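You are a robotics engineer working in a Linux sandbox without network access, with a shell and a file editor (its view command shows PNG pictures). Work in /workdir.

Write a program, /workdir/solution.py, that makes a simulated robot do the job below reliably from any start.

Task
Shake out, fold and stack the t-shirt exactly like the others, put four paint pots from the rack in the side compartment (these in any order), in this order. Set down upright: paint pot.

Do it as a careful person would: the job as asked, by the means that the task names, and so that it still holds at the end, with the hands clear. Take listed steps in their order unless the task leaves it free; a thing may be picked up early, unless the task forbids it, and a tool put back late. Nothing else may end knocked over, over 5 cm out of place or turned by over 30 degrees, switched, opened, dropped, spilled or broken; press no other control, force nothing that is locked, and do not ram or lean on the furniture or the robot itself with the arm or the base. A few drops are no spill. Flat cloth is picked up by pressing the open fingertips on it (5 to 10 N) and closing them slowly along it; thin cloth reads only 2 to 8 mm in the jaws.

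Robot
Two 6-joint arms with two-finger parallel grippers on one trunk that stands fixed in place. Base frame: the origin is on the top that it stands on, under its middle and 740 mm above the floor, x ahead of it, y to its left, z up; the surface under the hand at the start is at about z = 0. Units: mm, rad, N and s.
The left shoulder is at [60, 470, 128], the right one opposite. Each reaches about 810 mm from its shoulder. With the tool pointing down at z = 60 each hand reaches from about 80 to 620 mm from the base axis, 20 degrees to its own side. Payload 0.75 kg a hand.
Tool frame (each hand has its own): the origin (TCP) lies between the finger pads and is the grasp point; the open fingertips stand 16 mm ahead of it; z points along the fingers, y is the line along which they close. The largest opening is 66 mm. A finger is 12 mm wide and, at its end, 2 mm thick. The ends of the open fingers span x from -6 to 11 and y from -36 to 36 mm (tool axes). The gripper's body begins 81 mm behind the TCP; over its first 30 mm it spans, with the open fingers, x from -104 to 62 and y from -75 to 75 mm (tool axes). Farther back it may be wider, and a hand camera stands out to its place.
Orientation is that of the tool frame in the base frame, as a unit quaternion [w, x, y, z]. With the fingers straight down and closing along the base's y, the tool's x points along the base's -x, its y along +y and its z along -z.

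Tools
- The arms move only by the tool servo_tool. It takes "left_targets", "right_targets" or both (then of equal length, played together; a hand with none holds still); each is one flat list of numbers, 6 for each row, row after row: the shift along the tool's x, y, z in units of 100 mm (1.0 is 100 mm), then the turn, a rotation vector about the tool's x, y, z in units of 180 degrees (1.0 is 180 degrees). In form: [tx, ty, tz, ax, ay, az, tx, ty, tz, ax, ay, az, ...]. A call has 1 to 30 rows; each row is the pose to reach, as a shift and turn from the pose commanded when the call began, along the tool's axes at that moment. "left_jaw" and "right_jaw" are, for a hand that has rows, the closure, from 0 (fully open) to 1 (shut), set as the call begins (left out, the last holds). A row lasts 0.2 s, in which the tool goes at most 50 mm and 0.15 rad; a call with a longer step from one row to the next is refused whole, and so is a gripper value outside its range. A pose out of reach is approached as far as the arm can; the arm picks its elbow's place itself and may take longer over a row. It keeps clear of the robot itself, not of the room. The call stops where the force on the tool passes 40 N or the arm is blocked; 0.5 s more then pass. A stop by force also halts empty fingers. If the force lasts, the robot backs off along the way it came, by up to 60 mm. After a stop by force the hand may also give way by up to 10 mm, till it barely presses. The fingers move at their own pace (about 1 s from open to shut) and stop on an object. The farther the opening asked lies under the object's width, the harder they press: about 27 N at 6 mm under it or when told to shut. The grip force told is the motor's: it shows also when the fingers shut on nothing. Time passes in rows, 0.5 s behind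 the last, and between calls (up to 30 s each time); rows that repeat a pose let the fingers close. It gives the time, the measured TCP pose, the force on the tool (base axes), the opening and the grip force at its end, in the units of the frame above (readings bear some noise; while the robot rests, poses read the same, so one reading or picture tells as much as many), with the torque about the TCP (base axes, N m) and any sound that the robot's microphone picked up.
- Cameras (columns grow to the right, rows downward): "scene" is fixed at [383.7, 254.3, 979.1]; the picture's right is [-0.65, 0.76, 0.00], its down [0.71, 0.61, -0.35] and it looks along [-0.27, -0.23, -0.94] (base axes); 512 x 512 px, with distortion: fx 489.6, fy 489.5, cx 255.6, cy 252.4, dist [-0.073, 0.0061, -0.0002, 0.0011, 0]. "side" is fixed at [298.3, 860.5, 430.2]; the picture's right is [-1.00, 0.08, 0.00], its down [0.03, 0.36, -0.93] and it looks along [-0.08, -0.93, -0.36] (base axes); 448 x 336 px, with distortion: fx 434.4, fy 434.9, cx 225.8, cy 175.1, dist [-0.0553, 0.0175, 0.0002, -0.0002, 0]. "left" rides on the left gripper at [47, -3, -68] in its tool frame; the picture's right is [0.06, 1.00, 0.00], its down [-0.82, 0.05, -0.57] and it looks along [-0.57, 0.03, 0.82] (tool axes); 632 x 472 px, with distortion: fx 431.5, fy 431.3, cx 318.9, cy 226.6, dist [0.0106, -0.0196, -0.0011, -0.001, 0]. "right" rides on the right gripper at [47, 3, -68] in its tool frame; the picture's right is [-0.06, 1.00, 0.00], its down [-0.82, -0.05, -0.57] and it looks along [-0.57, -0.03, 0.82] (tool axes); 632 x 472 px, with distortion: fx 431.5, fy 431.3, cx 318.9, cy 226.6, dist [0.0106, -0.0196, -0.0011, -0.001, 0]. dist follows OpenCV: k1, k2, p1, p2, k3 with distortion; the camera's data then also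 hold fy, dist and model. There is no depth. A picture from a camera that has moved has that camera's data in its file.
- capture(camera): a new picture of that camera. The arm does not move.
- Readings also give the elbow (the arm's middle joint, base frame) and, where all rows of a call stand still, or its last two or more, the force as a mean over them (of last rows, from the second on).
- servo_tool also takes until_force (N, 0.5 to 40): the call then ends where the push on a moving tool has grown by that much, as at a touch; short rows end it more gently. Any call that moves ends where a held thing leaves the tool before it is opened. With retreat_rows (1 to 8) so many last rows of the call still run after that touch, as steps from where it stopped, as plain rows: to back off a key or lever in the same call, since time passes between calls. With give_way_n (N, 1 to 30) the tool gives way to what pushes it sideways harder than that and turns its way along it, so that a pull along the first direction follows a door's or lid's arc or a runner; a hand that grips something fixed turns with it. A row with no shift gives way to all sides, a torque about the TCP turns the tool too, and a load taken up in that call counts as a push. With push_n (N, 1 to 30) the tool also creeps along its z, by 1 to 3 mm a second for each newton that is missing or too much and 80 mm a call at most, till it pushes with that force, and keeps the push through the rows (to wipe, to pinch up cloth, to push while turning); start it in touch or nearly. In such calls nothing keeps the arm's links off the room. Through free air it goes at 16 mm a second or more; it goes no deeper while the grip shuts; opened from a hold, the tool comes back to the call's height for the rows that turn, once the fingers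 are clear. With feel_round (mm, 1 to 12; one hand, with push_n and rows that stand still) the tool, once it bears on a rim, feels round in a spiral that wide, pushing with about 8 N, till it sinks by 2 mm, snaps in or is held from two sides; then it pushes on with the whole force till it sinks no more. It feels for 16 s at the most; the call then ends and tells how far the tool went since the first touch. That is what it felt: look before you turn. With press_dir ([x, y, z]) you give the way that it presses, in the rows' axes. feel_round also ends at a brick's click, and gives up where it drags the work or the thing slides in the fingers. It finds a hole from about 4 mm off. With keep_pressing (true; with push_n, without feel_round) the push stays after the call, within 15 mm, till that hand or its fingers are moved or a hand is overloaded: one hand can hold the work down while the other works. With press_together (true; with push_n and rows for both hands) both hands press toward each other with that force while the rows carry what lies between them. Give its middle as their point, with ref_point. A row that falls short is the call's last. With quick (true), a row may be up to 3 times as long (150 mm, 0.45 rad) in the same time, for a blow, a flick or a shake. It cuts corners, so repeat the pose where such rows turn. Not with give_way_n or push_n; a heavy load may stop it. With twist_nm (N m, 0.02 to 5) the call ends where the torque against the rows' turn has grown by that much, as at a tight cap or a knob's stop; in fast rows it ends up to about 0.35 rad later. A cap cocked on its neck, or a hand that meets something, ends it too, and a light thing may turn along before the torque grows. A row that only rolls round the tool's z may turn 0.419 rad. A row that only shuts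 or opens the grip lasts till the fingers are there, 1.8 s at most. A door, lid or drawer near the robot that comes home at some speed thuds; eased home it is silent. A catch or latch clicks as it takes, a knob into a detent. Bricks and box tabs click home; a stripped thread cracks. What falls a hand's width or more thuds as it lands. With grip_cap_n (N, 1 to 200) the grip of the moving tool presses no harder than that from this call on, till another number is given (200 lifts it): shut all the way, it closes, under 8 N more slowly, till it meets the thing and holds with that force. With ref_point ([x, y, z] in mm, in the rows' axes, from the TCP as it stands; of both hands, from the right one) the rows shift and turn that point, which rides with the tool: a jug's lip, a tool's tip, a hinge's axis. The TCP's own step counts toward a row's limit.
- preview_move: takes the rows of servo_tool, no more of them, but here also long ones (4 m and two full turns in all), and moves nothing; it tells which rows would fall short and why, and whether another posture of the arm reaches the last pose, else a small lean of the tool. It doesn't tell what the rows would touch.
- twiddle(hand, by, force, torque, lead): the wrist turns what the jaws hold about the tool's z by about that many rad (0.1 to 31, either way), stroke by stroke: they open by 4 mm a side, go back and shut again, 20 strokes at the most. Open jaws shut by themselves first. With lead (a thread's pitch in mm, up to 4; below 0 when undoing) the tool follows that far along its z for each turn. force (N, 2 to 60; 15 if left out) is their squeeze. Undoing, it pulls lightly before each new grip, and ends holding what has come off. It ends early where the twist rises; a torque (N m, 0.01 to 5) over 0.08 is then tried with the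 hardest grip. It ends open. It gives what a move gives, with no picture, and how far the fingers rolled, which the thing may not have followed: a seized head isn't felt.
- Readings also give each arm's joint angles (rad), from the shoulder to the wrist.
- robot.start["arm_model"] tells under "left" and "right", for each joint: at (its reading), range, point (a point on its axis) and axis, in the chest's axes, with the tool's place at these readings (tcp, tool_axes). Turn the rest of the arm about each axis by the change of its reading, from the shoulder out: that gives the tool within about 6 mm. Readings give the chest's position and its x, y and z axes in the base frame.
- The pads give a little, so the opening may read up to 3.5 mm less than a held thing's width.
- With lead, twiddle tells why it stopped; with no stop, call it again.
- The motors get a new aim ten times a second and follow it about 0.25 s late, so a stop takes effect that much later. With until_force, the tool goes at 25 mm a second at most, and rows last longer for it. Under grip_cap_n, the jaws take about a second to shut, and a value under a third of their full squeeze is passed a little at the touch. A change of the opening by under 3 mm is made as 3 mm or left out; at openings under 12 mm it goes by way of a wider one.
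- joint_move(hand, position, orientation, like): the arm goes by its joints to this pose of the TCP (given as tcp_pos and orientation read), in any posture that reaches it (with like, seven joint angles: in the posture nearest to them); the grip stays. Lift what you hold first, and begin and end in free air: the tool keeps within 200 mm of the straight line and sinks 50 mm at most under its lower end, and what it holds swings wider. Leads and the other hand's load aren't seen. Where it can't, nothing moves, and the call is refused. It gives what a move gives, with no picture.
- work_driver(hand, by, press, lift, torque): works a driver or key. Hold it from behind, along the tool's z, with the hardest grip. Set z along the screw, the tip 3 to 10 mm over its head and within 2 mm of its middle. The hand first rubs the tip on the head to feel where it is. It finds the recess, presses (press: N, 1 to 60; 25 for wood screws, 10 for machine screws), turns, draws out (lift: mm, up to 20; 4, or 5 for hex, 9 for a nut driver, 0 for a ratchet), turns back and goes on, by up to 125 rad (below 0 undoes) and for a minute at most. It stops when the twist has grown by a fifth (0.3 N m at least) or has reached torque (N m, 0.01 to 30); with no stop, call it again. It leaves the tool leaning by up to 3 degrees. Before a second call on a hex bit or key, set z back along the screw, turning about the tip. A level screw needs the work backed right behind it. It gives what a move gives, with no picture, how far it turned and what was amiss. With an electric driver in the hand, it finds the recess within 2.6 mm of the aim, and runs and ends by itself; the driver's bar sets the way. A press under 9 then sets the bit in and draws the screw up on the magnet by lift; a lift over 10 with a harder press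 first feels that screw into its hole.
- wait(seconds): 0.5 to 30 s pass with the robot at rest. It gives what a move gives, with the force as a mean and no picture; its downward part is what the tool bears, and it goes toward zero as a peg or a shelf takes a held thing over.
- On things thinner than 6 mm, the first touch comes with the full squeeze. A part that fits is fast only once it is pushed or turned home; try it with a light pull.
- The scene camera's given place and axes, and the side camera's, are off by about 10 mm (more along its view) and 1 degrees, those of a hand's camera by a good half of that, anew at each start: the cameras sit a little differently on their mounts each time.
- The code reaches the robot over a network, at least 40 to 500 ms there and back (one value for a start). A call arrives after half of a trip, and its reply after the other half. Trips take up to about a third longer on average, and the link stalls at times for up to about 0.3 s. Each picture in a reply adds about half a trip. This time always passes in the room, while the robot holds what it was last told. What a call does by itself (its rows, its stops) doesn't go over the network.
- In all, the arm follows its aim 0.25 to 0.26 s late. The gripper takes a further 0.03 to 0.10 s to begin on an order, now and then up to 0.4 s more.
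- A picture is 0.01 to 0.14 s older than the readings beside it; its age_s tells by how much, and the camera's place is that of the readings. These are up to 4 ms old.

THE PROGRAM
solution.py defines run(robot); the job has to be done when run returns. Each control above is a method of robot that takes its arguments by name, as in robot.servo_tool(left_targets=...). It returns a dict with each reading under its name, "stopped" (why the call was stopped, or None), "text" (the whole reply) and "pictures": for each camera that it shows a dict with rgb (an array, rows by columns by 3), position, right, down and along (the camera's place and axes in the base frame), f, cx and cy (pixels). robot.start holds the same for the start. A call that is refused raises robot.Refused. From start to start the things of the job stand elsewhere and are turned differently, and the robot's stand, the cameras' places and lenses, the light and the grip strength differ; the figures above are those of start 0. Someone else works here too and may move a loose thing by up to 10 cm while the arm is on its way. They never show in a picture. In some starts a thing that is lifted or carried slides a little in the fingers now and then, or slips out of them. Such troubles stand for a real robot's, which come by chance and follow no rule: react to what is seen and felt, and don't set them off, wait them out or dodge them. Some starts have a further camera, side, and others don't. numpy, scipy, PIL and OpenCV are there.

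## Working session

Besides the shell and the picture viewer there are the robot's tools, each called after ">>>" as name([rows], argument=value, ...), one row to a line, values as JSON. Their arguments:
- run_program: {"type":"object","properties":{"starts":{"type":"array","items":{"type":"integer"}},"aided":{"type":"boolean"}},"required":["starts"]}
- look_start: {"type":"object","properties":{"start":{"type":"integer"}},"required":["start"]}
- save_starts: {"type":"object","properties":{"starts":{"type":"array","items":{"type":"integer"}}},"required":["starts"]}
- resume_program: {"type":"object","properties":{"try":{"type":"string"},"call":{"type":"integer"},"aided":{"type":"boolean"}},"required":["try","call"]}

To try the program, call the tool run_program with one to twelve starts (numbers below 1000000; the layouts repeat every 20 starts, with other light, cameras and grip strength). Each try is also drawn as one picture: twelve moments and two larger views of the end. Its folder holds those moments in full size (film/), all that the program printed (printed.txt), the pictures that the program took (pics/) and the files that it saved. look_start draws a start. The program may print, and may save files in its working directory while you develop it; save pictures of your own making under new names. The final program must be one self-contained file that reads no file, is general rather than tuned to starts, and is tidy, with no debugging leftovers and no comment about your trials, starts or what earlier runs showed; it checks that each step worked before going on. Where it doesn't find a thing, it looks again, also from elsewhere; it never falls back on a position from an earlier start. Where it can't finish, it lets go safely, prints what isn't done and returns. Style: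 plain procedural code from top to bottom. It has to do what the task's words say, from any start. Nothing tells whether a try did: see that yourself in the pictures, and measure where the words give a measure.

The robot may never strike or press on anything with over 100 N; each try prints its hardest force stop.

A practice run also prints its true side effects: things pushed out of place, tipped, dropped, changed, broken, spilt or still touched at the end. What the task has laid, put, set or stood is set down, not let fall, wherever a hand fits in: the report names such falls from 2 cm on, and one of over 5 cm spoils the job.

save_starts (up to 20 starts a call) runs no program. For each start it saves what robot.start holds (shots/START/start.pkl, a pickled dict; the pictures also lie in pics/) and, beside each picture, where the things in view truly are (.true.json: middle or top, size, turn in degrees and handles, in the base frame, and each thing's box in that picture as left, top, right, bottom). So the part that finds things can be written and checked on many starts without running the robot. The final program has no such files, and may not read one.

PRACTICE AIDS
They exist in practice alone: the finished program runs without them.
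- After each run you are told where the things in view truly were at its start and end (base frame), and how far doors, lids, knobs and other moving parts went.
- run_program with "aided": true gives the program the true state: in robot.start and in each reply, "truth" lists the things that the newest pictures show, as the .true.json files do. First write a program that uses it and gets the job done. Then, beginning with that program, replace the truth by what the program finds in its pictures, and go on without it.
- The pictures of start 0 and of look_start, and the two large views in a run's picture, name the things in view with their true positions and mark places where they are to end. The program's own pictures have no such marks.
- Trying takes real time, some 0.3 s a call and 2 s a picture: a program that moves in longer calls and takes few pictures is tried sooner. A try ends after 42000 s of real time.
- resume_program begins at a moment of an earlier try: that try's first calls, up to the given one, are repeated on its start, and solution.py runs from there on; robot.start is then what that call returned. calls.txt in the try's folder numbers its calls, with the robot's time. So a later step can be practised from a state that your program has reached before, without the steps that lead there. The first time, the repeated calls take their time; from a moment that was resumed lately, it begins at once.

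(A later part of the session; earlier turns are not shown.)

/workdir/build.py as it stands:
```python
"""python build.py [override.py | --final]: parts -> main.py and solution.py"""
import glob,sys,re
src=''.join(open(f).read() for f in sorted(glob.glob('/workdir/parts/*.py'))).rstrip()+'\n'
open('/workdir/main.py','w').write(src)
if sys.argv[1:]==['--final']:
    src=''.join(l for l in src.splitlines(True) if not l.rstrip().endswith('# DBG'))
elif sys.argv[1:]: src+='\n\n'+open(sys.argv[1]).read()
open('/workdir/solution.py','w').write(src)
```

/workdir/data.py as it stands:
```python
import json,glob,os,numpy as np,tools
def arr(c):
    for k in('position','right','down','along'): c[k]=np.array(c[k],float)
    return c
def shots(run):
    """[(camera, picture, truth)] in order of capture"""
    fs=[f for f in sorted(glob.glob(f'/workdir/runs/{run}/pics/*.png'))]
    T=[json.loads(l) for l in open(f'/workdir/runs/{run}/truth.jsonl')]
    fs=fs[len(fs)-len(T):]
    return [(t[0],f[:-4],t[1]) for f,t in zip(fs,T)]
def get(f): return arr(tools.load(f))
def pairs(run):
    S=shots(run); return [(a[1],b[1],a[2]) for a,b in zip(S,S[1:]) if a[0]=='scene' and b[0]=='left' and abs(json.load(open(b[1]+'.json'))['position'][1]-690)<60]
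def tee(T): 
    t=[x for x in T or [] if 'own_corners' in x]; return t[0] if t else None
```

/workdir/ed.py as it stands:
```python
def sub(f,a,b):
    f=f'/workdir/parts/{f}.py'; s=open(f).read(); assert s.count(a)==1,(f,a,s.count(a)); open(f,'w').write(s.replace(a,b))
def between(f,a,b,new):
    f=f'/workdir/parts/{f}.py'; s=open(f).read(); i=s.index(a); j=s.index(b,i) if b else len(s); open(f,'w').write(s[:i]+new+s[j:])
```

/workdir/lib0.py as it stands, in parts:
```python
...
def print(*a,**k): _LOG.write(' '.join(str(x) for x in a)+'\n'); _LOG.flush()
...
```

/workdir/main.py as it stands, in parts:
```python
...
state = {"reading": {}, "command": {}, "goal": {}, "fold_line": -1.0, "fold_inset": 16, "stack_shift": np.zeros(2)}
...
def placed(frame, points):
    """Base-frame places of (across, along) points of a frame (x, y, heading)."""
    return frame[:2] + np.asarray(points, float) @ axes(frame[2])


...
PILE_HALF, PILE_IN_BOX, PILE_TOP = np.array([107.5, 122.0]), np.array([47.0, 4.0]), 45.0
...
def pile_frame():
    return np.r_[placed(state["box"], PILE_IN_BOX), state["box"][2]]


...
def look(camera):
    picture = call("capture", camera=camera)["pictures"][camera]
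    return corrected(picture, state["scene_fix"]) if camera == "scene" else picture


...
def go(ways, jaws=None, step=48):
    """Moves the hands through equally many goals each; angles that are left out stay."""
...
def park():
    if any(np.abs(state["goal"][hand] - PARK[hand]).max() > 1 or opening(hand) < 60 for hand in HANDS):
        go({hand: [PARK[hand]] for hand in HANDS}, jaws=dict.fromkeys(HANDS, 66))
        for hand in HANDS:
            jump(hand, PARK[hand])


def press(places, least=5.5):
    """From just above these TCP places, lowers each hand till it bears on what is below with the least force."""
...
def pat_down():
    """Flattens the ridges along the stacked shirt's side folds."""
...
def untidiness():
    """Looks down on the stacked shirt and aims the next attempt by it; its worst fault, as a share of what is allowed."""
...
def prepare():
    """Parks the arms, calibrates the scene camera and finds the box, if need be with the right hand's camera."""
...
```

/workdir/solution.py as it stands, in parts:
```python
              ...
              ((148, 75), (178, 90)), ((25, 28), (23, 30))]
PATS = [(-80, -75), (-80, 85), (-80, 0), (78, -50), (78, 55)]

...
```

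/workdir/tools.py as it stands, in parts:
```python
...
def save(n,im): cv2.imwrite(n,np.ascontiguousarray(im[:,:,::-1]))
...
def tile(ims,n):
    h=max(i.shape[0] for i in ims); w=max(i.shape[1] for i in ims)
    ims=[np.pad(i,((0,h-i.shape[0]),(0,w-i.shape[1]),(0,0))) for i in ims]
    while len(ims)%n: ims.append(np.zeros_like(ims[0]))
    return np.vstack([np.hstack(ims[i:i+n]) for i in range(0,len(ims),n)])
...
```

>>> run_program(starts=[92,93,94,95,96,97,98,99], aided=true)

```text
start 92: the program ran to its end; ended at 123 s after 89 calls; force stops 0; side effects: none; picture: runs/038_start92/film.png
truly, at the start (base frame, mm): teal t-shirt middle [324.0, 346.0, 30.0], its own corners (two of the hem, then the upper outer ends) [[386.0, 396.0, 2.0], [307.0, 371.0, 5.0], [262.0, 406.0, 1.0], [428.0, 338.0, 1.0]], the middle of its top edge [246.0, 281.0, 9.0], 17% lying open; paint pot middle [158.0, 5.0, 30.0], turned 91.0 degrees; side compartment top [362.0, -4.0, 4.0], turned 94.0 degrees; paint pot middle [160.0, -115.0, 30.0], turned 91.0 degrees; paint pot middle [160.0, -175.0, 30.0], turned 91.0 degrees; paint pot middle [159.0, -55.0, 30.0], turned 91.0 degrees; folded t-shirt middle [379.0, -175.0, 35.0], turned 95.0 degrees; gift box middle [371.0, -129.0, 15.0], turned 94.0 degrees; folded t-shirt middle [369.0, -181.0, 14.0], turned 94.0 degrees; rack middle [159.0, -85.0, 5.0], turned 91.0 degrees
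truly, at the end (base frame, mm): teal t-shirt middle [324.0, 346.0, 30.0], its own corners (two of the hem, then the upper outer ends) [[386.0, 396.0, 2.0], [307.0, 371.0, 5.0], [262.0, 406.0, 1.0], [428.0, 338.0, 1.0]], the middle of its top edge [246.0, 281.0, 9.0], 17% lying open; paint pot middle [412.0, 1.0, 28.0], turned 10.0 degrees; side compartment top [362.0, -4.0, 4.0], turned 94.0 degrees; paint pot middle [360.0, -5.0, 28.0], turned 6.0 degrees; paint pot middle [310.0, -9.0, 28.0], turned 9.0 degrees; paint pot middle [260.0, -10.0, 28.0], turned 10.0 degrees; folded t-shirt middle [379.0, -175.0, 35.0], turned 95.0 degrees; folded t-shirt middle [369.0, -181.0, 14.0], turned 94.0 degrees; gift box middle [371.0, -129.0, 15.0], turned 94.0 degrees; rack middle [157.0, -96.0, 5.0], turned 91.0 degrees
The t-shirt is stacked and the four pots are in the side compartment.

start 93: the program ran to its end; ended at 113 s after 82 calls; force stops 0; side effects: none; picture: runs/038_start93/film.png
truly, at the start (base frame, mm): teal t-shirt middle [325.0, 335.0, 30.0], its own corners (two of the hem, then the upper outer ends) [[362.0, 264.0, 2.0], [353.0, 346.0, 5.0], [396.0, 384.0, 1.0], [296.0, 235.0, 1.0]], the middle of its top edge [277.0, 424.0, 9.0], 18% lying open; paint pot middle [163.0, 6.0, 30.0], turned 85.0 degrees; side compartment top [365.0, 5.0, 4.0], turned 90.0 degrees; paint pot middle [149.0, -173.0, 30.0], turned 85.0 degrees; paint pot middle [154.0, -114.0, 30.0], turned 85.0 degrees; paint pot middle [159.0, -54.0, 30.0], turned 85.0 degrees; folded t-shirt middle [369.0, -167.0, 35.0], turned 91.0 degrees; gift box middle [365.0, -120.0, 15.0], turned 90.0 degrees; folded t-shirt middle [363.0, -169.0, 14.0],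 turned 89.0 degrees; rack middle [156.0, -84.0, 5.0], turned 85.0 degrees
truly, at the end (base frame, mm): teal t-shirt middle [325.0, 335.0, 30.0], its own corners (two of the hem, then the upper outer ends) [[362.0, 264.0, 2.0], [353.0, 346.0, 5.0], [396.0, 384.0, 1.0], [296.0, 235.0, 1.0]], the middle of its top edge [277.0, 424.0, 9.0], 18% lying open; paint pot middle [410.0, 12.0, 28.0], turned -9.0 degrees; side compartment top [365.0, 5.0, 4.0], turned 90.0 degrees; paint pot middle [358.0, 6.0, 28.0], turned -8.0 degrees; paint pot middle [314.0, 5.0, 28.0], turned -6.0 degrees; paint pot middle [261.0, 4.0, 28.0], turned -6.0 degrees; folded t-shirt middle [369.0, -167.0, 35.0], turned 91.0 degrees; folded t-shirt middle [363.0, -169.0, 14.0], turned 89.0 degrees; gift box middle [365.0, -120.0, 15.0], turned 90.0 degrees
The t-shirt is stacked and the four pots are in the side compartment.

start 94: the program ran to its end; ended at 134 s after 108 calls; force stops 0; side effects: none; picture: runs/038_start94/film.png
truly, at the start (base frame, mm): teal t-shirt middle [315.0, 345.0, 30.0], its own corners (two of the hem, then the upper outer ends) [[278.0, 416.0, 2.0], [287.0, 333.0, 5.0], [244.0, 296.0, 1.0], [344.0, 445.0, 1.0]], the middle of its top edge [364.0, 256.0, 9.0], 17% lying open; paint pot middle [151.0, -190.0, 30.0], turned 92.0 degrees; side compartment top [385.0, -10.0, 4.0], turned 83.0 degrees; paint pot middle [144.0, -10.0, 30.0], turned 92.0 degrees; paint pot middle [149.0, -130.0, 30.0], turned 92.0 degrees; paint pot middle [146.0, -70.0, 30.0], turned 92.0 degrees; folded t-shirt middle [369.0, -182.0, 35.0], turned 84.0 degrees; gift box middle [371.0, -135.0, 15.0], turned 83.0 degrees; folded t-shirt middle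 [363.0, -178.0, 14.0], turned 83.0 degrees; rack middle [148.0, -100.0, 5.0], turned 92.0 degrees
truly, at the end (base frame, mm): teal t-shirt middle [315.0, 345.0, 30.0], its own corners (two of the hem, then the upper outer ends) [[278.0, 416.0, 2.0], [287.0, 333.0, 5.0], [244.0, 296.0, 1.0], [344.0, 445.0, 1.0]], the middle of its top edge [364.0, 256.0, 9.0], 17% lying open; paint pot middle [433.0, -16.0, 28.0], turned -3.0 degrees; side compartment top [385.0, -10.0, 4.0], turned 83.0 degrees; paint pot middle [382.0, -8.0, 28.0], turned -3.0 degrees; paint pot middle [334.0, -3.0, 28.0], turned -2.0 degrees; paint pot middle [282.0, 1.0, 28.0], turned -1.0 degrees; folded t-shirt middle [370.0, -182.0, 35.0], turned 84.0 degrees; folded t-shirt middle [363.0, -178.0, 14.0], turned 83.0 degrees; gift box middle [371.0, -135.0, 15.0], turned 83.0 degrees; rack middle [146.0, -107.0, 5.0], turned 92.0 degrees
The t-shirt is stacked and the four pots are in the side compartment.

start 95: the program ran to its end; ended at 137 s after 89 calls; force stops 0; side effects: none; picture: runs/038_start95/film.png
truly, at the start (base frame, mm): teal t-shirt middle [327.0, 339.0, 30.0], its own corners (two of the hem, then the upper outer ends) [[396.0, 297.0, 2.0], [345.0, 363.0, 5.0], [361.0, 418.0, 1.0], [355.0, 238.0, 1.0]], the middle of its top edge [239.0, 389.0, 9.0], 17% lying open; paint pot middle [143.0, -188.0, 30.0], turned 84.0 degrees; side compartment top [367.0, -26.0, 4.0], turned 90.0 degrees; paint pot middle [156.0, -69.0, 30.0], turned 84.0 degrees; paint pot middle [163.0, -9.0, 30.0], turned 84.0 degrees; paint pot middle [150.0, -129.0, 30.0], turned 84.0 degrees; folded t-shirt middle [371.0, -198.0, 35.0], turned 91.0 degrees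; gift box middle [368.0, -151.0, 15.0], turned 90.0 degrees; folded t-shirt middle [365.0, -200.0, 14.0], turned 90.0 degrees; rack middle [153.0, -99.0, 5.0], turned 84.0 degrees
truly, at the end (base frame, mm): teal t-shirt middle [327.0, 339.0, 30.0], its own corners (two of the hem, then the upper outer ends) [[396.0, 297.0, 2.0], [345.0, 363.0, 5.0], [361.0, 418.0, 1.0], [355.0, 238.0, 1.0]], the middle of its top edge [239.0, 389.0, 9.0], 17% lying open; paint pot middle [413.0, -25.0, 28.0], turned -7.0 degrees; side compartment top [367.0, -26.0, 4.0], turned 90.0 degrees; paint pot middle [364.0, -26.0, 28.0], turned -8.0 degrees; paint pot middle [309.0, -28.0, 28.0], turned -6.0 degrees; paint pot middle [263.0, -27.0, 28.0], turned -9.0 degrees; folded t-shirt middle [372.0, -198.0, 35.0], turned 91.0 degrees; folded t-shirt middle [365.0, -200.0, 14.0], turned 89.0 degrees; gift box middle [368.0, -151.0, 15.0], turned 90.0 degrees; rack middle [152.0, -109.0, 5.0], turned 84.0 degrees
The t-shirt is stacked and the four pots are in the side compartment.

start 96: the program ran to its end; ended at 128 s after 90 calls; force stops 0; side effects: none; picture: runs/038_start96/film.png
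truly, at the start (base frame, mm): teal t-shirt middle [326.0, 343.0, 30.0], its own corners (two of the hem, then the upper outer ends) [[404.0, 361.0, 2.0], [322.0, 374.0, 5.0], [296.0, 425.0, 1.0], [416.0, 291.0, 1.0]], the middle of its top edge [228.0, 319.0, 9.0], 18% lying open; paint pot middle [164.0, -191.0, 30.0], turned 92.0 degrees; side compartment top [363.0, 3.0, 4.0], turned 94.0 degrees; paint pot middle [158.0, -11.0, 30.0], turned 92.0 degrees; paint pot middle [160.0, -71.0, 30.0], turned 92.0 degrees; paint pot middle [162.0, -131.0, 30.0], turned 92.0 degrees; folded t-shirt middle [378.0, -168.0, 35.0], turned 94.0 degrees; gift box middle [371.0, -122.0, 15.0], turned 94.0 degrees; folded t-shirt middle [368.0, -173.0, 14.0], turned 93.0 degrees; rack middle [161.0, -101.0, 5.0], turned 92.0 degrees
truly, at the end (base frame, mm): teal t-shirt middle [326.0, 343.0, 30.0], its own corners (two of the hem, then the upper outer ends) [[404.0, 361.0, 2.0], [322.0, 374.0, 5.0], [296.0, 425.0, 1.0], [416.0, 291.0, 1.0]], the middle of its top edge [228.0, 319.0, 9.0], 18% lying open; paint pot middle [413.0, 10.0, 28.0], turned 7.0 degrees; side compartment top [363.0, 4.0, 4.0], turned 94.0 degrees; paint pot middle [357.0, 3.0, 28.0], turned 6.0 degrees; paint pot middle [309.0, 0.0, 28.0], turned 7.0 degrees; paint pot middle [261.0, -4.0, 28.0], turned 7.0 degrees; folded t-shirt middle [378.0, -168.0, 35.0], turned 94.0 degrees; folded t-shirt middle [368.0, -173.0, 14.0], turned 93.0 degrees; gift box middle [371.0, -121.0, 15.0], turned 94.0 degrees; rack middle [154.0, -110.0, 5.0], turned 92.0 degrees
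The t-shirt is stacked and the four pots are in the side compartment.

start 97: the program ran to its end; ended at 132 s after 95 calls; force stops 0; side effects: none; picture: runs/038_start97/film.png
truly, at the start (base frame, mm): teal t-shirt middle [322.0, 346.0, 30.0], its own corners (two of the hem, then the upper outer ends) [[371.0, 410.0, 2.0], [300.0, 367.0, 5.0], [248.0, 390.0, 1.0], [426.0, 363.0, 1.0]], the middle of its top edge [262.0, 265.0, 9.0], 18% lying open; paint pot middle [155.0, -50.0, 30.0], turned 90.0 degrees; side compartment top [355.0, 1.0, 4.0], turned 92.0 degrees; paint pot middle [155.0, -170.0, 30.0], turned 90.0 degrees; paint pot middle [155.0, 10.0, 30.0], turned 90.0 degrees; paint pot middle [155.0, -110.0, 30.0], turned 90.0 degrees; folded t-shirt middle [364.0, -171.0, 35.0], turned 92.0 degrees; gift box middle [359.0, -125.0, 15.0], turned 92.0 degrees; folded t-shirt middle [356.0, -175.0, 14.0], turned 91.0 degrees; rack middle [155.0, -80.0, 5.0], turned 90.0 degrees
truly, at the end (base frame, mm): teal t-shirt middle [322.0, 346.0, 30.0], its own corners (two of the hem, then the upper outer ends) [[371.0, 410.0, 2.0], [300.0, 367.0, 5.0], [248.0, 390.0, 1.0], [426.0, 363.0, 1.0]], the middle of its top edge [262.0, 265.0, 9.0], 18% lying open; paint pot middle [414.0, 6.0, 28.0], turned 1.0 degrees; side compartment top [355.0, 1.0, 4.0], turned 92.0 degrees; paint pot middle [362.0, 6.0, 28.0], turned -4.0 degrees; paint pot middle [308.0, 2.0, 28.0], turned -5.0 degrees; paint pot middle [260.0, 0.0, 28.0], turned -7.0 degrees; folded t-shirt middle [364.0, -171.0, 35.0], turned 92.0 degrees; folded t-shirt middle [356.0, -175.0, 14.0], turned 91.0 degrees; gift box middle [359.0, -124.0, 15.0], turned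 92.0 degrees
The t-shirt is stacked and the four pots are in the side compartment.

start 98: the program ran to its end; ended at 136 s after 104 calls; force stops 0; side effects: none; picture: runs/038_start98/film.png
truly, at the start (base frame, mm): teal t-shirt middle [313.0, 339.0, 30.0], its own corners (two of the hem, then the upper outer ends) [[235.0, 356.0, 2.0], [304.0, 310.0, 5.0], [306.0, 253.0, 1.0], [254.0, 425.0, 1.0]], the middle of its top edge [413.0, 319.0, 9.0], 18% lying open; paint pot middle [139.0, -170.0, 30.0], turned 87.0 degrees; side compartment top [366.0, -2.0, 4.0], turned 89.0 degrees; paint pot middle [145.0, -50.0, 30.0], turned 87.0 degrees; paint pot middle [148.0, 10.0, 30.0], turned 87.0 degrees; paint pot middle [142.0, -110.0, 30.0], turned 87.0 degrees; folded t-shirt middle [366.0, -174.0, 35.0], turned 89.0 degrees; gift box middle [363.0, -127.0, 15.0], turned 89.0 degrees; folded t-shirt middle [360.0, -174.0, 14.0], turned 88.0 degrees; rack middle [144.0, -80.0, 5.0], turned 87.0 degrees
truly, at the end (base frame, mm): teal t-shirt middle [313.0, 339.0, 30.0], its own corners (two of the hem, then the upper outer ends) [[235.0, 356.0, 2.0], [304.0, 310.0, 5.0], [306.0, 253.0, 1.0], [254.0, 425.0, 1.0]], the middle of its top edge [413.0, 319.0, 9.0], 18% lying open; paint pot middle [407.0, -4.0, 28.0], turned -7.0 degrees; side compartment top [366.0, -1.0, 4.0], turned 89.0 degrees; paint pot middle [357.0, -1.0, 28.0], turned -5.0 degrees; paint pot middle [303.0, 0.0, 28.0], turned -6.0 degrees; paint pot middle [255.0, -1.0, 28.0], turned -8.0 degrees; folded t-shirt middle [366.0, -174.0, 35.0], turned 89.0 degrees; folded t-shirt middle [360.0, -174.0, 14.0], turned 88.0 degrees; gift box middle [363.0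, -127.0, 15.0], turned 89.0 degrees
The t-shirt is stacked and the four pots are in the side compartment.

start 99: the program ran to its end; ended at 158 s after 89 calls; force stops 0; side effects: none; picture: runs/038_start99/film.png
truly, at the start (base frame, mm): teal t-shirt middle [323.0, 334.0, 30.0], its own corners (two of the hem, then the upper outer ends) [[336.0, 255.0, 2.0], [354.0, 336.0, 5.0], [406.0, 358.0, 1.0], [264.0, 247.0, 1.0]], the middle of its top edge [305.0, 434.0, 9.0], 18% lying open; paint pot middle [142.0, -129.0, 30.0], turned 88.0 degrees; side compartment top [351.0, -6.0, 4.0], turned 91.0 degrees; paint pot middle [144.0, -69.0, 30.0], turned 88.0 degrees; paint pot middle [147.0, -9.0, 30.0], turned 88.0 degrees; paint pot middle [140.0, -189.0, 30.0], turned 88.0 degrees; folded t-shirt middle [356.0, -178.0, 35.0], turned 91.0 degrees; gift box middle [352.0, -131.0, 15.0], turned 91.0 degrees; folded t-shirt middle [350.0, -180.0, 14.0], turned 90.0 degrees; rack middle [143.0, -99.0, 5.0], turned 88.0 degrees
truly, at the end (base frame, mm): teal t-shirt middle [323.0, 334.0, 30.0], its own corners (two of the hem, then the upper outer ends) [[336.0, 255.0, 2.0], [354.0, 336.0, 5.0], [406.0, 358.0, 1.0], [264.0, 247.0, 1.0]], the middle of its top edge [305.0, 434.0, 9.0], 18% lying open; paint pot middle [395.0, -6.0, 28.0], turned -1.0 degrees; side compartment top [351.0, -6.0, 4.0], turned 91.0 degrees; paint pot middle [345.0, -8.0, 28.0], turned 0.0 degrees; paint pot middle [297.0, -6.0, 28.0], turned -3.0 degrees; paint pot middle [249.0, -8.0, 28.0], turned -1.0 degrees; folded t-shirt middle [356.0, -178.0, 35.0], turned 91.0 degrees; folded t-shirt middle [350.0, -180.0, 14.0], turned 90.0 degrees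; gift box middle [352.0, -131.0, 15.0], turned 91.0 degrees; rack middle [142.0, -107.0, 5.0], turned 88.0 degrees
The t-shirt is stacked and the four pots are in the side compartment.
```

```bash
cd /workdir; for s in 93 97 94; do echo == $s; grep "walls\|SETBACK\|BOX\|!!" runs/038_start$s/log.txt | cut -c1-110; done; sed -n '/POTS/,$p' runs/038_start93/log.txt | sed 's/| l .* | r/r/' | sed -n 22,50p | cut -c1-140;  grep -n "pat \|STACKED" runs/037_start91/log.txt | head -9; grep -A1 -m1 "^STACKED" runs/037_start91/log.txt;  grep -A1 -m1 "^STACKED" runs/037_start89/log.txt
```

```text
== 93
BOX [ 365.2 -121.    -0.2] pile [ 373.  -168.     2.6] wall 49.68 0.08
BOX [ 365.1 -120.5   -0.1] pile [ 373.1 -167.5    2.7] wall 50.36 0.08
   walls 2 7
BOX [ 364.9 -120.6    0.2] pile [ 374.4 -168.6    1.2] wall 50.78 0.09
BOX [ 364.7 -120.8   -0. ] pile [ 372.7 -167.8    2.7] wall 50.16 0.08
   walls 0 8
BOX [ 365.  -120.5   -0.1] pile [ 372.9 -167.5    2.6] wall 50.26 0.09
   walls 1 8
BOX [ 364.8 -120.5    0.1] pile [ 372.6 -167.3    3.2] wall 50.68 0.1
   walls 1 8
BOX [ 364.9 -120.3    0.1] pile [ 373.  -167.3    2.9] wall 50.94 0.1
== 97
BOX [ 361.  -123.4    1.7] pile [ 370.4 -172.3    1.5] wall 50.49 0.07
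BOX [ 360.9 -123.5    1.8] pile [ 370.3 -172.3    1.5] wall 50.57 0.08
   walls -12 7
BOX [ 360.5 -123.5    2.1] pile [ 366.2 -172.4    1.8] wall 50.98 0.08
BOX [ 360.1 -122.8    1.7] pile [ 369.5 -171.6    3. ] wall 51.12 0.09
   walls -11 7
BOX [ 359.9 -122.8    2. ] pile [ 370.4 -172.3    1.5] wall 51.5 0.1
   walls -11 8
BOX [ 360.3 -122.8    1.5] pile [ 368.8 -171.1    3.4] wall 50.72 0.1
   walls -11 8
BOX [ 360.1 -122.8    1.7] pile [ 368.8 -171.1    3.4] wall 51.12 0.1
== 94
BOX [ 373.6 -135.1   -6.1] pile [ 372.6 -184.2   -6.4] wall 24.33 0.05
BOX [ 374.  -135.1   -6.6] pile [ 371.6 -183.8   -5.4] wall 23.29 0.05
   walls -2 8
BOX [ 373.8 -135.1   -6.4] pile [ 371.8 -183.9   -5.4] wall 23.81 0.06
SETBACK test
BOX [ 373.6 -134.9   -6.4] pile [ 372.3 -184.1   -5.9] wall 23.83 0.06
   walls -3 7
BOX [ 373.8 -134.9   -6.5] pile [ 372.4 -184.1   -6. ] wall 23.55 0.06
   walls -3 8
BOX [ 373.6 -134.9   -6.3] pile [ 371.6 -183.7   -5.4] wall 24.08 0.06
   walls -4 7
BOX [ 373.2 -134.4   -6.6] pile [ 371.8 -183.6   -5.4] wall 23.91 0.06
#19[1s] servo t=25.9  r [414   3 141] e=[-1  0 -9] F=[ 7 10  0] w=47.9
#20[2s] servo t=28.8  r [ 283 -427  278] e=[ 3  3 -2] F=[5 1 4] w=66.1
#21[1s] joint t=29.6  r [ 282 -428  278] e=[ 2  2 -2] F=[6 0 3] w=66.1
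#22[1s] joint t=30.5  r [ 281 -429  278] e=[ 1  1 -2] F=[4 1 0] w=66.1
#23 cap scene TRUE [[362, 264, 2], [353, 346, 5], [396, 384, 1], [296, 235, 1]] [277, 424, 9] 0.18 88.0
BOX [ 364.9 -120.6    0.2] pile [ 374.4 -168.6    1.2] wall 50.78 0.09
POTS {'green': array([408.2,  13.9]), 'blue': array([157.3, -53.7]), 'yellow': array([ 152.2, -114.7]), 'red': array([ 147.2, -174.3])}
#24[3s] servo t=34.5  r [157 -56 103] e=[ 0 -3  9] F=[0 1 3] w=66.1
#25 cap right TRUE [[362, 264, 2], [353, 346, 5], [396, 384, 1], [296, 235, 1]] [277, 424, 9] 0.18 88.0
   lid blue (array([-0.3,  1.4,  4.4]), 0.6)
#26[1s] servo t=35.7  r [158 -53  83] e=[ 0 -3  8] F=[0 1 3] w=66.1
#27 cap right TRUE [[362, 264, 2], [353, 346, 5], [396, 384, 1], [296, 235, 1]] [277, 424, 9] 0.18 88.0
   lid (array([ 0.4, -0.1,  0.3]), 0.9) miss [ -0.3   0.8 -39.2]
#28[1s] servo t=37.0  r [158 -52  43] e=[ 1 -3  8] F=[0 0 3] w=66.1
#29 cap right TRUE [[362, 264, 2], [353, 346, 5], [396, 384, 1], [296, 235, 1]] [277, 424, 9] 0.18 88.0
   lid (array([ 0.7, -0.2,  0.3]), 0.8) miss [ 0.4 -0.9  0.7]
#30[2s] servo t=39.5  r [158 -52  42] e=[ 1 -3  6] F=[0 0 5] w=30.8
#31[1s] servo t=40.5  r [158 -52 100] e=[ 0 -7 -8] F=[-1  1 -5] w=30.8
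#32[3s] servo t=43.8  r [369  62  80] e=[-2 -3 11] F=[ -9 -15  -3] w=30.8
#33 cap right TRUE [[362, 264, 2], [353, 346, 5], [396, 384, 1], [296, 235, 1]] [277, 424, 9] 0.18 88.0
#34[4s] servo t=48.7  r [ 276 -429  276] e=[-4  1 -4] F=[-3  0 -5] w=30.8
#35 cap scene TRUE [[362, 264, 2], [353, 346, 5], [396, 384, 1], [296, 235, 1]] [277, 424, 9] 0.18 88.0
BOX [ 364.7 -120.8   -0. ] pile [ 372.7 -167.8    2.7] wall 50.16 0.08
#36[4s] servo t=52.5  r [156 -54 162] e=[-1 -5  2] F=[-3 -9 -2] w=30.8
#37[3s] servo t=55.9  r [359   5  82] e=[-1  0 12] F=[0 1 3] w=30.8
#38 cap right TRUE [[362, 264, 2], [353, 346, 5], [396, 384, 1], [296, 235, 1]] [277, 424, 9] 0.18 88.0
   walls 0 8
#39[2s] servo t=57.7  r [359   4  52] e=[-3  0  9] F=[-6 -8  0] w=30.8
#40[1s] servo t=58.5  r [361   6  40] e=[-4  1 17] F=[ 5  7 13] w=30.8
171:STACKED
182:   pat 66
189:   pat 68
200:   pat 67
209:   pat 67
214:   pat 76
222:STACKED patted
395:STACKED
404:   pat 69
STACKED
#124 cap scene TRUE [[317, -209, 48], [323, -182, 51], [357, -227, 64], [420, -196, 47]] [266, -212, 47] 0.28 97.0
STACKED
#131 cap scene TRUE [[260, -171, 47], [236, -98, 55], [395, -182, 54], [347, -128, 47]] [247, -173, 58] 0.28 87.0
```

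```bash
cd /workdir; cat > o_pat.py <<'E'
def run(robot):
    global PATS
    state["robot"] = robot
    state["reading"].update(robot.start)
    prepare()
    std = list(PATS)
    for p in std + [(0, -50), (0, 10), (0, 70), (78, 5), (78, 98), (0, 100), (-80, 45), (-80, -40), (40, -25), (40, 35), (-40, -25), (-40, 35), (90, -80), (95, 30)]:
        PATS = [p]
        log('PAT', p)
        pat_down()
        look('right')
    park(); look('scene'); untidiness()
    for p in std:
        PATS = [p]
        log('PAT', p)
        _press = press
        pat_down()
        press({"right": np.r_[placed(pile_frame(), p), PILE_TOP + 22]}, least=15)
        go({"right": [np.r_[placed(pile_frame(), p), PILE_TOP + 116]]})
        look('right')
    park(); look('scene'); untidiness()
E
python build.py o_pat.py
```

```text
(no output)
```

>>> resume_program(try="037_start91", call=124, aided=true)

```text
start 91: the program ran to its end; ended at 398 s after 178 calls; force stops 0; side effects: none; picture: runs/039_start91/film.png
truly, at the start (base frame, mm): teal t-shirt middle [325.0, 344.0, 30.0], its own corners (two of the hem, then the upper outer ends) [[399.0, 375.0, 2.0], [316.0, 373.0, 5.0], [282.0, 419.0, 1.0], [423.0, 308.0, 1.0]], the middle of its top edge [233.0, 304.0, 9.0], 17% lying open; paint pot middle [155.0, -170.0, 30.0], turned 90.0 degrees; side compartment top [380.0, -23.0, 4.0], turned 89.0 degrees; paint pot middle [155.0, 10.0, 30.0], turned 90.0 degrees; paint pot middle [155.0, -50.0, 30.0], turned 90.0 degrees; paint pot middle [155.0, -110.0, 30.0], turned 90.0 degrees; rack middle [155.0, -80.0, 5.0], turned 90.0 degrees; folded t-shirt middle [381.0, -195.0, 35.0], turned 90.0 degrees; gift box middle [378.0, -148.0, 15.0],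 turned 89.0 degrees; folded t-shirt middle [375.0, -196.0, 14.0], turned 88.0 degrees
truly, at the end (base frame, mm): teal t-shirt middle [402.0, -205.0, 57.0], its own corners (two of the hem, then the upper outer ends) [[319.0, -213.0, 47.0], [325.0, -185.0, 49.0], [354.0, -228.0, 59.0], [421.0, -198.0, 50.0]], the middle of its top edge [266.0, -217.0, 47.0], 29% lying open; paint pot middle [155.0, -170.0, 30.0], turned 90.0 degrees; side compartment top [381.0, -22.0, 4.0], turned 89.0 degrees; paint pot middle [155.0, 10.0, 30.0], turned 90.0 degrees; paint pot middle [155.0, -50.0, 30.0], turned 90.0 degrees; paint pot middle [155.0, -110.0, 30.0], turned 90.0 degrees; folded t-shirt middle [382.0, -194.0, 35.0], turned 90.0 degrees; folded t-shirt middle [376.0, -195.0, 14.0], turned 88.0 degrees; gift box middle [378.0, -147.0, 15.0], turned 89.0 degrees
```

```bash
cd /workdir; grep "^PAT\|   pat\|cap right\|CHECK" runs/039_start91/log.txt | sed 's/#[0-9]* cap right TRUE .*\] / top /' | cut -c1-150 | tr '\n' ' ' | sed 's/PAT/\nPAT/g'; python - <<'E'
import json,cv2,numpy as np
from data import *; from tools import tile,save
run='039_start91'; R=[json.loads(l) for l in open(f'runs/{run}/truth.jsonl')]; S=shots(run)
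r=[x for x in S if 'right' in str(x[0]) or 'right' in str(x[1])]
print(len(r))
ims=[get(r[k][1])['rgb'] for k in (19,len(r)-1)]
save('v/a.png',tile(ims,2))
E
```

```text
PAT (-80, -75)    pat 66  top 0.28 97.0 
PAT (-80, 85)    pat 68  top 0.28 97.0 
PAT (-80, 0)    pat 67  top 0.28 97.0 
PAT (78, -50)    pat 67  top 0.28 94.0 
PAT (78, 55)    pat 76  top 0.28 89.0 
PAT (0, -50)    pat 66  top 0.28 89.0 
PAT (0, 10)    pat 70  top 0.28 89.0 
PAT (0, 70)    pat 68  top 0.28 89.0 
PAT (78, 5)    pat 72  top 0.28 87.0 
PAT (78, 98)    pat 68  top 0.28 89.0 
PAT (0, 100)    pat 67  top 0.28 89.0 
PAT (-80, 45)    pat 67  top 0.28 89.0 
PAT (-80, -40)    pat 67  top 0.28 89.0 
PAT (40, -25)    pat 70  top 0.28 88.0 
PAT (40, 35)    pat 73  top 0.28 88.0 
PAT (-40, -25)    pat 68  top 0.28 88.0 
PAT (-40, 35)    pat 68  top 0.28 88.0 
PAT (90, -80)    pat 65  top 0.29 87.0 
PAT (95, 30)    pat 72  top 0.29 85.0  top 0.29 85.0 CHECK [0.52, 0.26, 0.52, 0.77, 0.28, 0.41] out [6 9] [ 5 -1] tips 1 mid -4 slant -0.15 offset [ 2.1 -2. ] (-6.0, array([-1.2, -0.6, -4.8]), 0.155) 
PAT (-80, -75)    pat 64  top 0.29 85.0 
PAT (-80, 85)    pat 66  top 0.29 85.0 
PAT (-80, 0)    pat 65  top 0.29 85.0 
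PAT (78, -50)    pat 64  top 0.29 85.0 
PAT (78, 55)    pat 72  top 0.29 84.0  top 0.29 84.0 CHECK [0.4, 0.34, 0.63, 0.81, 0.44, 0.45] out [5 7] [ 5 -2] tips 3 mid -2 slant -0.16 offset [ 2.7 -1.6] (-9.0, array([-1.4, -0.6, -4.6]), 0.137) 26
```

View /workdir/v/a.png

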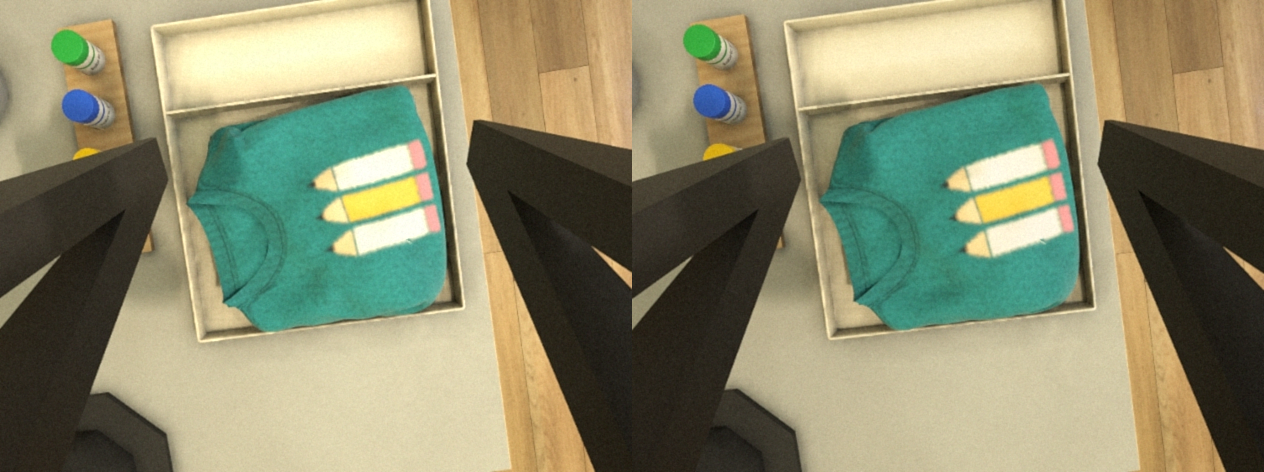

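```bash
cd /workdir; python - <<'E'
from ed import *
sub('h_fold','(78, -50), (78, 55)]','(78, -50), (78, 55), (86, 5)]')
E
python build.py --final; wc solution.py; awk 'length>120{print FILENAME":"NR": "length}' solution.py; python - <<'E'
import ast,re
src=open('/workdir/solution.py').read(); t=ast.parse(src)
names=[n.id for n in ast.walk(t) if isinstance(n,ast.Name) and isinstance(n.ctx,ast.Load)]
for n in t.body:
    if isinstance(n,(ast.FunctionDef,ast.ClassDef)) and n.name not in names: print('unused',n.name)
    if isinstance(n,ast.Assign):
        for x in ast.walk(n.targets[0]):
            if isinstance(x,ast.Name) and x.id not in names: print('unused',x.id)
for f in ast.walk(t):
    if isinstance(f,ast.FunctionDef):
        st={x.id for x in ast.walk(f) if isinstance(x,ast.Name) and isinstance(x.ctx,ast.Store)}|{a.arg for a in f.args.args}|{h.name for h in ast.walk(f) if isinstance(h,ast.ExceptHandler) and h.name}
        ld={x.id for x in ast.walk(f) if isinstance(x,ast.Name) and isinstance(x.ctx,ast.Load)}
        if st-ld-{'_'}: print(f.name,st-ld-{'_'})
print(sorted(set(re.findall(r'state\[["\'](\w+)',src))))
print([l for l in src.splitlines() if 'dbg' in l or 'log(' in l and 'np.log' not in l])
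E
grep -n "^ *#" solution.py; python -m pyflakes solution.py 2>&1 | head
```

```text
 1391  7841 62260 solution.py
solution.py:220: 122
solution.py:330: 124
solution.py:463: 124
solution.py:499: 122
solution.py:694: 127
solution.py:824: 122
solution.py:913: 123
solution.py:1182: 122
solution.py:1391: 130
unused run
recover {'setback'}
spread_shirt {'setback'}
take_half {'setback'}
move_pots {'setback'}
stack_shirt {'setback'}
['bare', 'box', 'command', 'fold_inset', 'fold_line', 'goal', 'hand_shift', 'reading', 'robot', 'scene_fix', 'stack_shift', 'wall']
[]
26:# ---------------------------------------------------------------- plane geometry
66:# ---------------------------------------------------------------- cameras
163:# ---------------------------------------------------------------- seeing the shirt
165:# The flat shirt in its own frame: across, and along from the middle of the neck toward the hem.
318:# The shapes that the shirt takes when it is laid down by two of its corners, with the least fit that counts.
367:# ---------------------------------------------------------------- seeing the pile, the box and the pots
566:# ---------------------------------------------------------------- moving the arms
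567:# A hand's goal is (x, y, z, yaw, lean). It points down, tipped by lean toward its yaw, and further outward
568:# if it has to be to reach.
737:# ---------------------------------------------------------------- handling cloth
921:# ---------------------------------------------------------------- shaking out
925:# The right hand's x, y, z, with the hold line's heading and slope, while the shirt is laid by one side.
1033:# The shapes that each move can leave, with their headings from the neck toward the hem.
1064:            # A collar that stays folded over the print comes free when the shirt is turned over.
1081:# ---------------------------------------------------------------- folding and stacking
1084:# Where the left and the right hand pass while stacking: in from the pile's near edge, and above the pile.
1092:    # A print that is partly covered or rumpled lies lower than it would on a flat shirt.
1134:    # The hem ends beyond the shoulder or short of it; the left hand has to gather both.
1209:# ---------------------------------------------------------------- the pots
1340:# ---------------------------------------------------------------- the job
python3.13: No module named pyflakes
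```

```bash
cd /workdir && cat build.py && cat ed.py && wc -l parts/* solution.py && grep -n "setback" parts/*
```

```text
"""python build.py [override.py | --final]: parts -> main.py and solution.py"""
import glob,sys,re
src=''.join(open(f).read() for f in sorted(glob.glob('/workdir/parts/*.py'))).rstrip()+'\n'
open('/workdir/main.py','w').write(src)
if sys.argv[1:]==['--final']:
    src=''.join(l for l in src.splitlines(True) if not l.rstrip().endswith('# DBG'))
elif sys.argv[1:]: src+='\n\n'+open(sys.argv[1]).read()
open('/workdir/solution.py','w').write(src)
def sub(f,a,b):
    f=f'/workdir/parts/{f}.py'; s=open(f).read(); assert s.count(a)==1,(f,a,s.count(a)); open(f,'w').write(s.replace(a,b))
def between(f,a,b,new):
    f=f'/workdir/parts/{f}.py'; s=open(f).read(); i=s.index(a); j=s.index(b,i) if b else len(s); open(f,'w').write(s[:i]+new+s[j:])
    66 parts/a_head.py
    97 parts/b_cam.py
   207 parts/c_shirt.py
   206 parts/d_box.py
   175 parts/e_motion.py
   187 parts/f_cloth.py
   167 parts/g_spread.py
   135 parts/h_fold.py
   137 parts/i_pots.py
    55 parts/z_run.py
  1391 solution.py
  2823 total
parts/f_cloth.py:168:    """After a setback: lays down on the free table whatever cloth is still held, and parks both hands."""
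parts/f_cloth.py:183:        except Setback as setback:
parts/f_cloth.py:184:            log('  RECOVER', setback)  # DBG
parts/g_spread.py:161:        except Setback as setback:
parts/g_spread.py:162:            log('SETBACK', setback)  # DBG
parts/h_fold.py:66:    except Setback as setback:
parts/h_fold.py:67:        log('SETBACK', setback)  # DBG
parts/i_pots.py:80:    """Stands the gripped pot, whose foot is this far below the TCP, in a slot; after a setback, back where it was."""
parts/i_pots.py:131:        except Setback as setback:
parts/i_pots.py:132:            log('SETBACK', setback)  # DBG
parts/z_run.py:35:        except Setback as setback:
parts/z_run.py:36:            log('SETBACK', setback)  # DBG
parts/z_run.py:51:    except Setback as setback:
parts/z_run.py:52:        print("Stopped:", setback)
```

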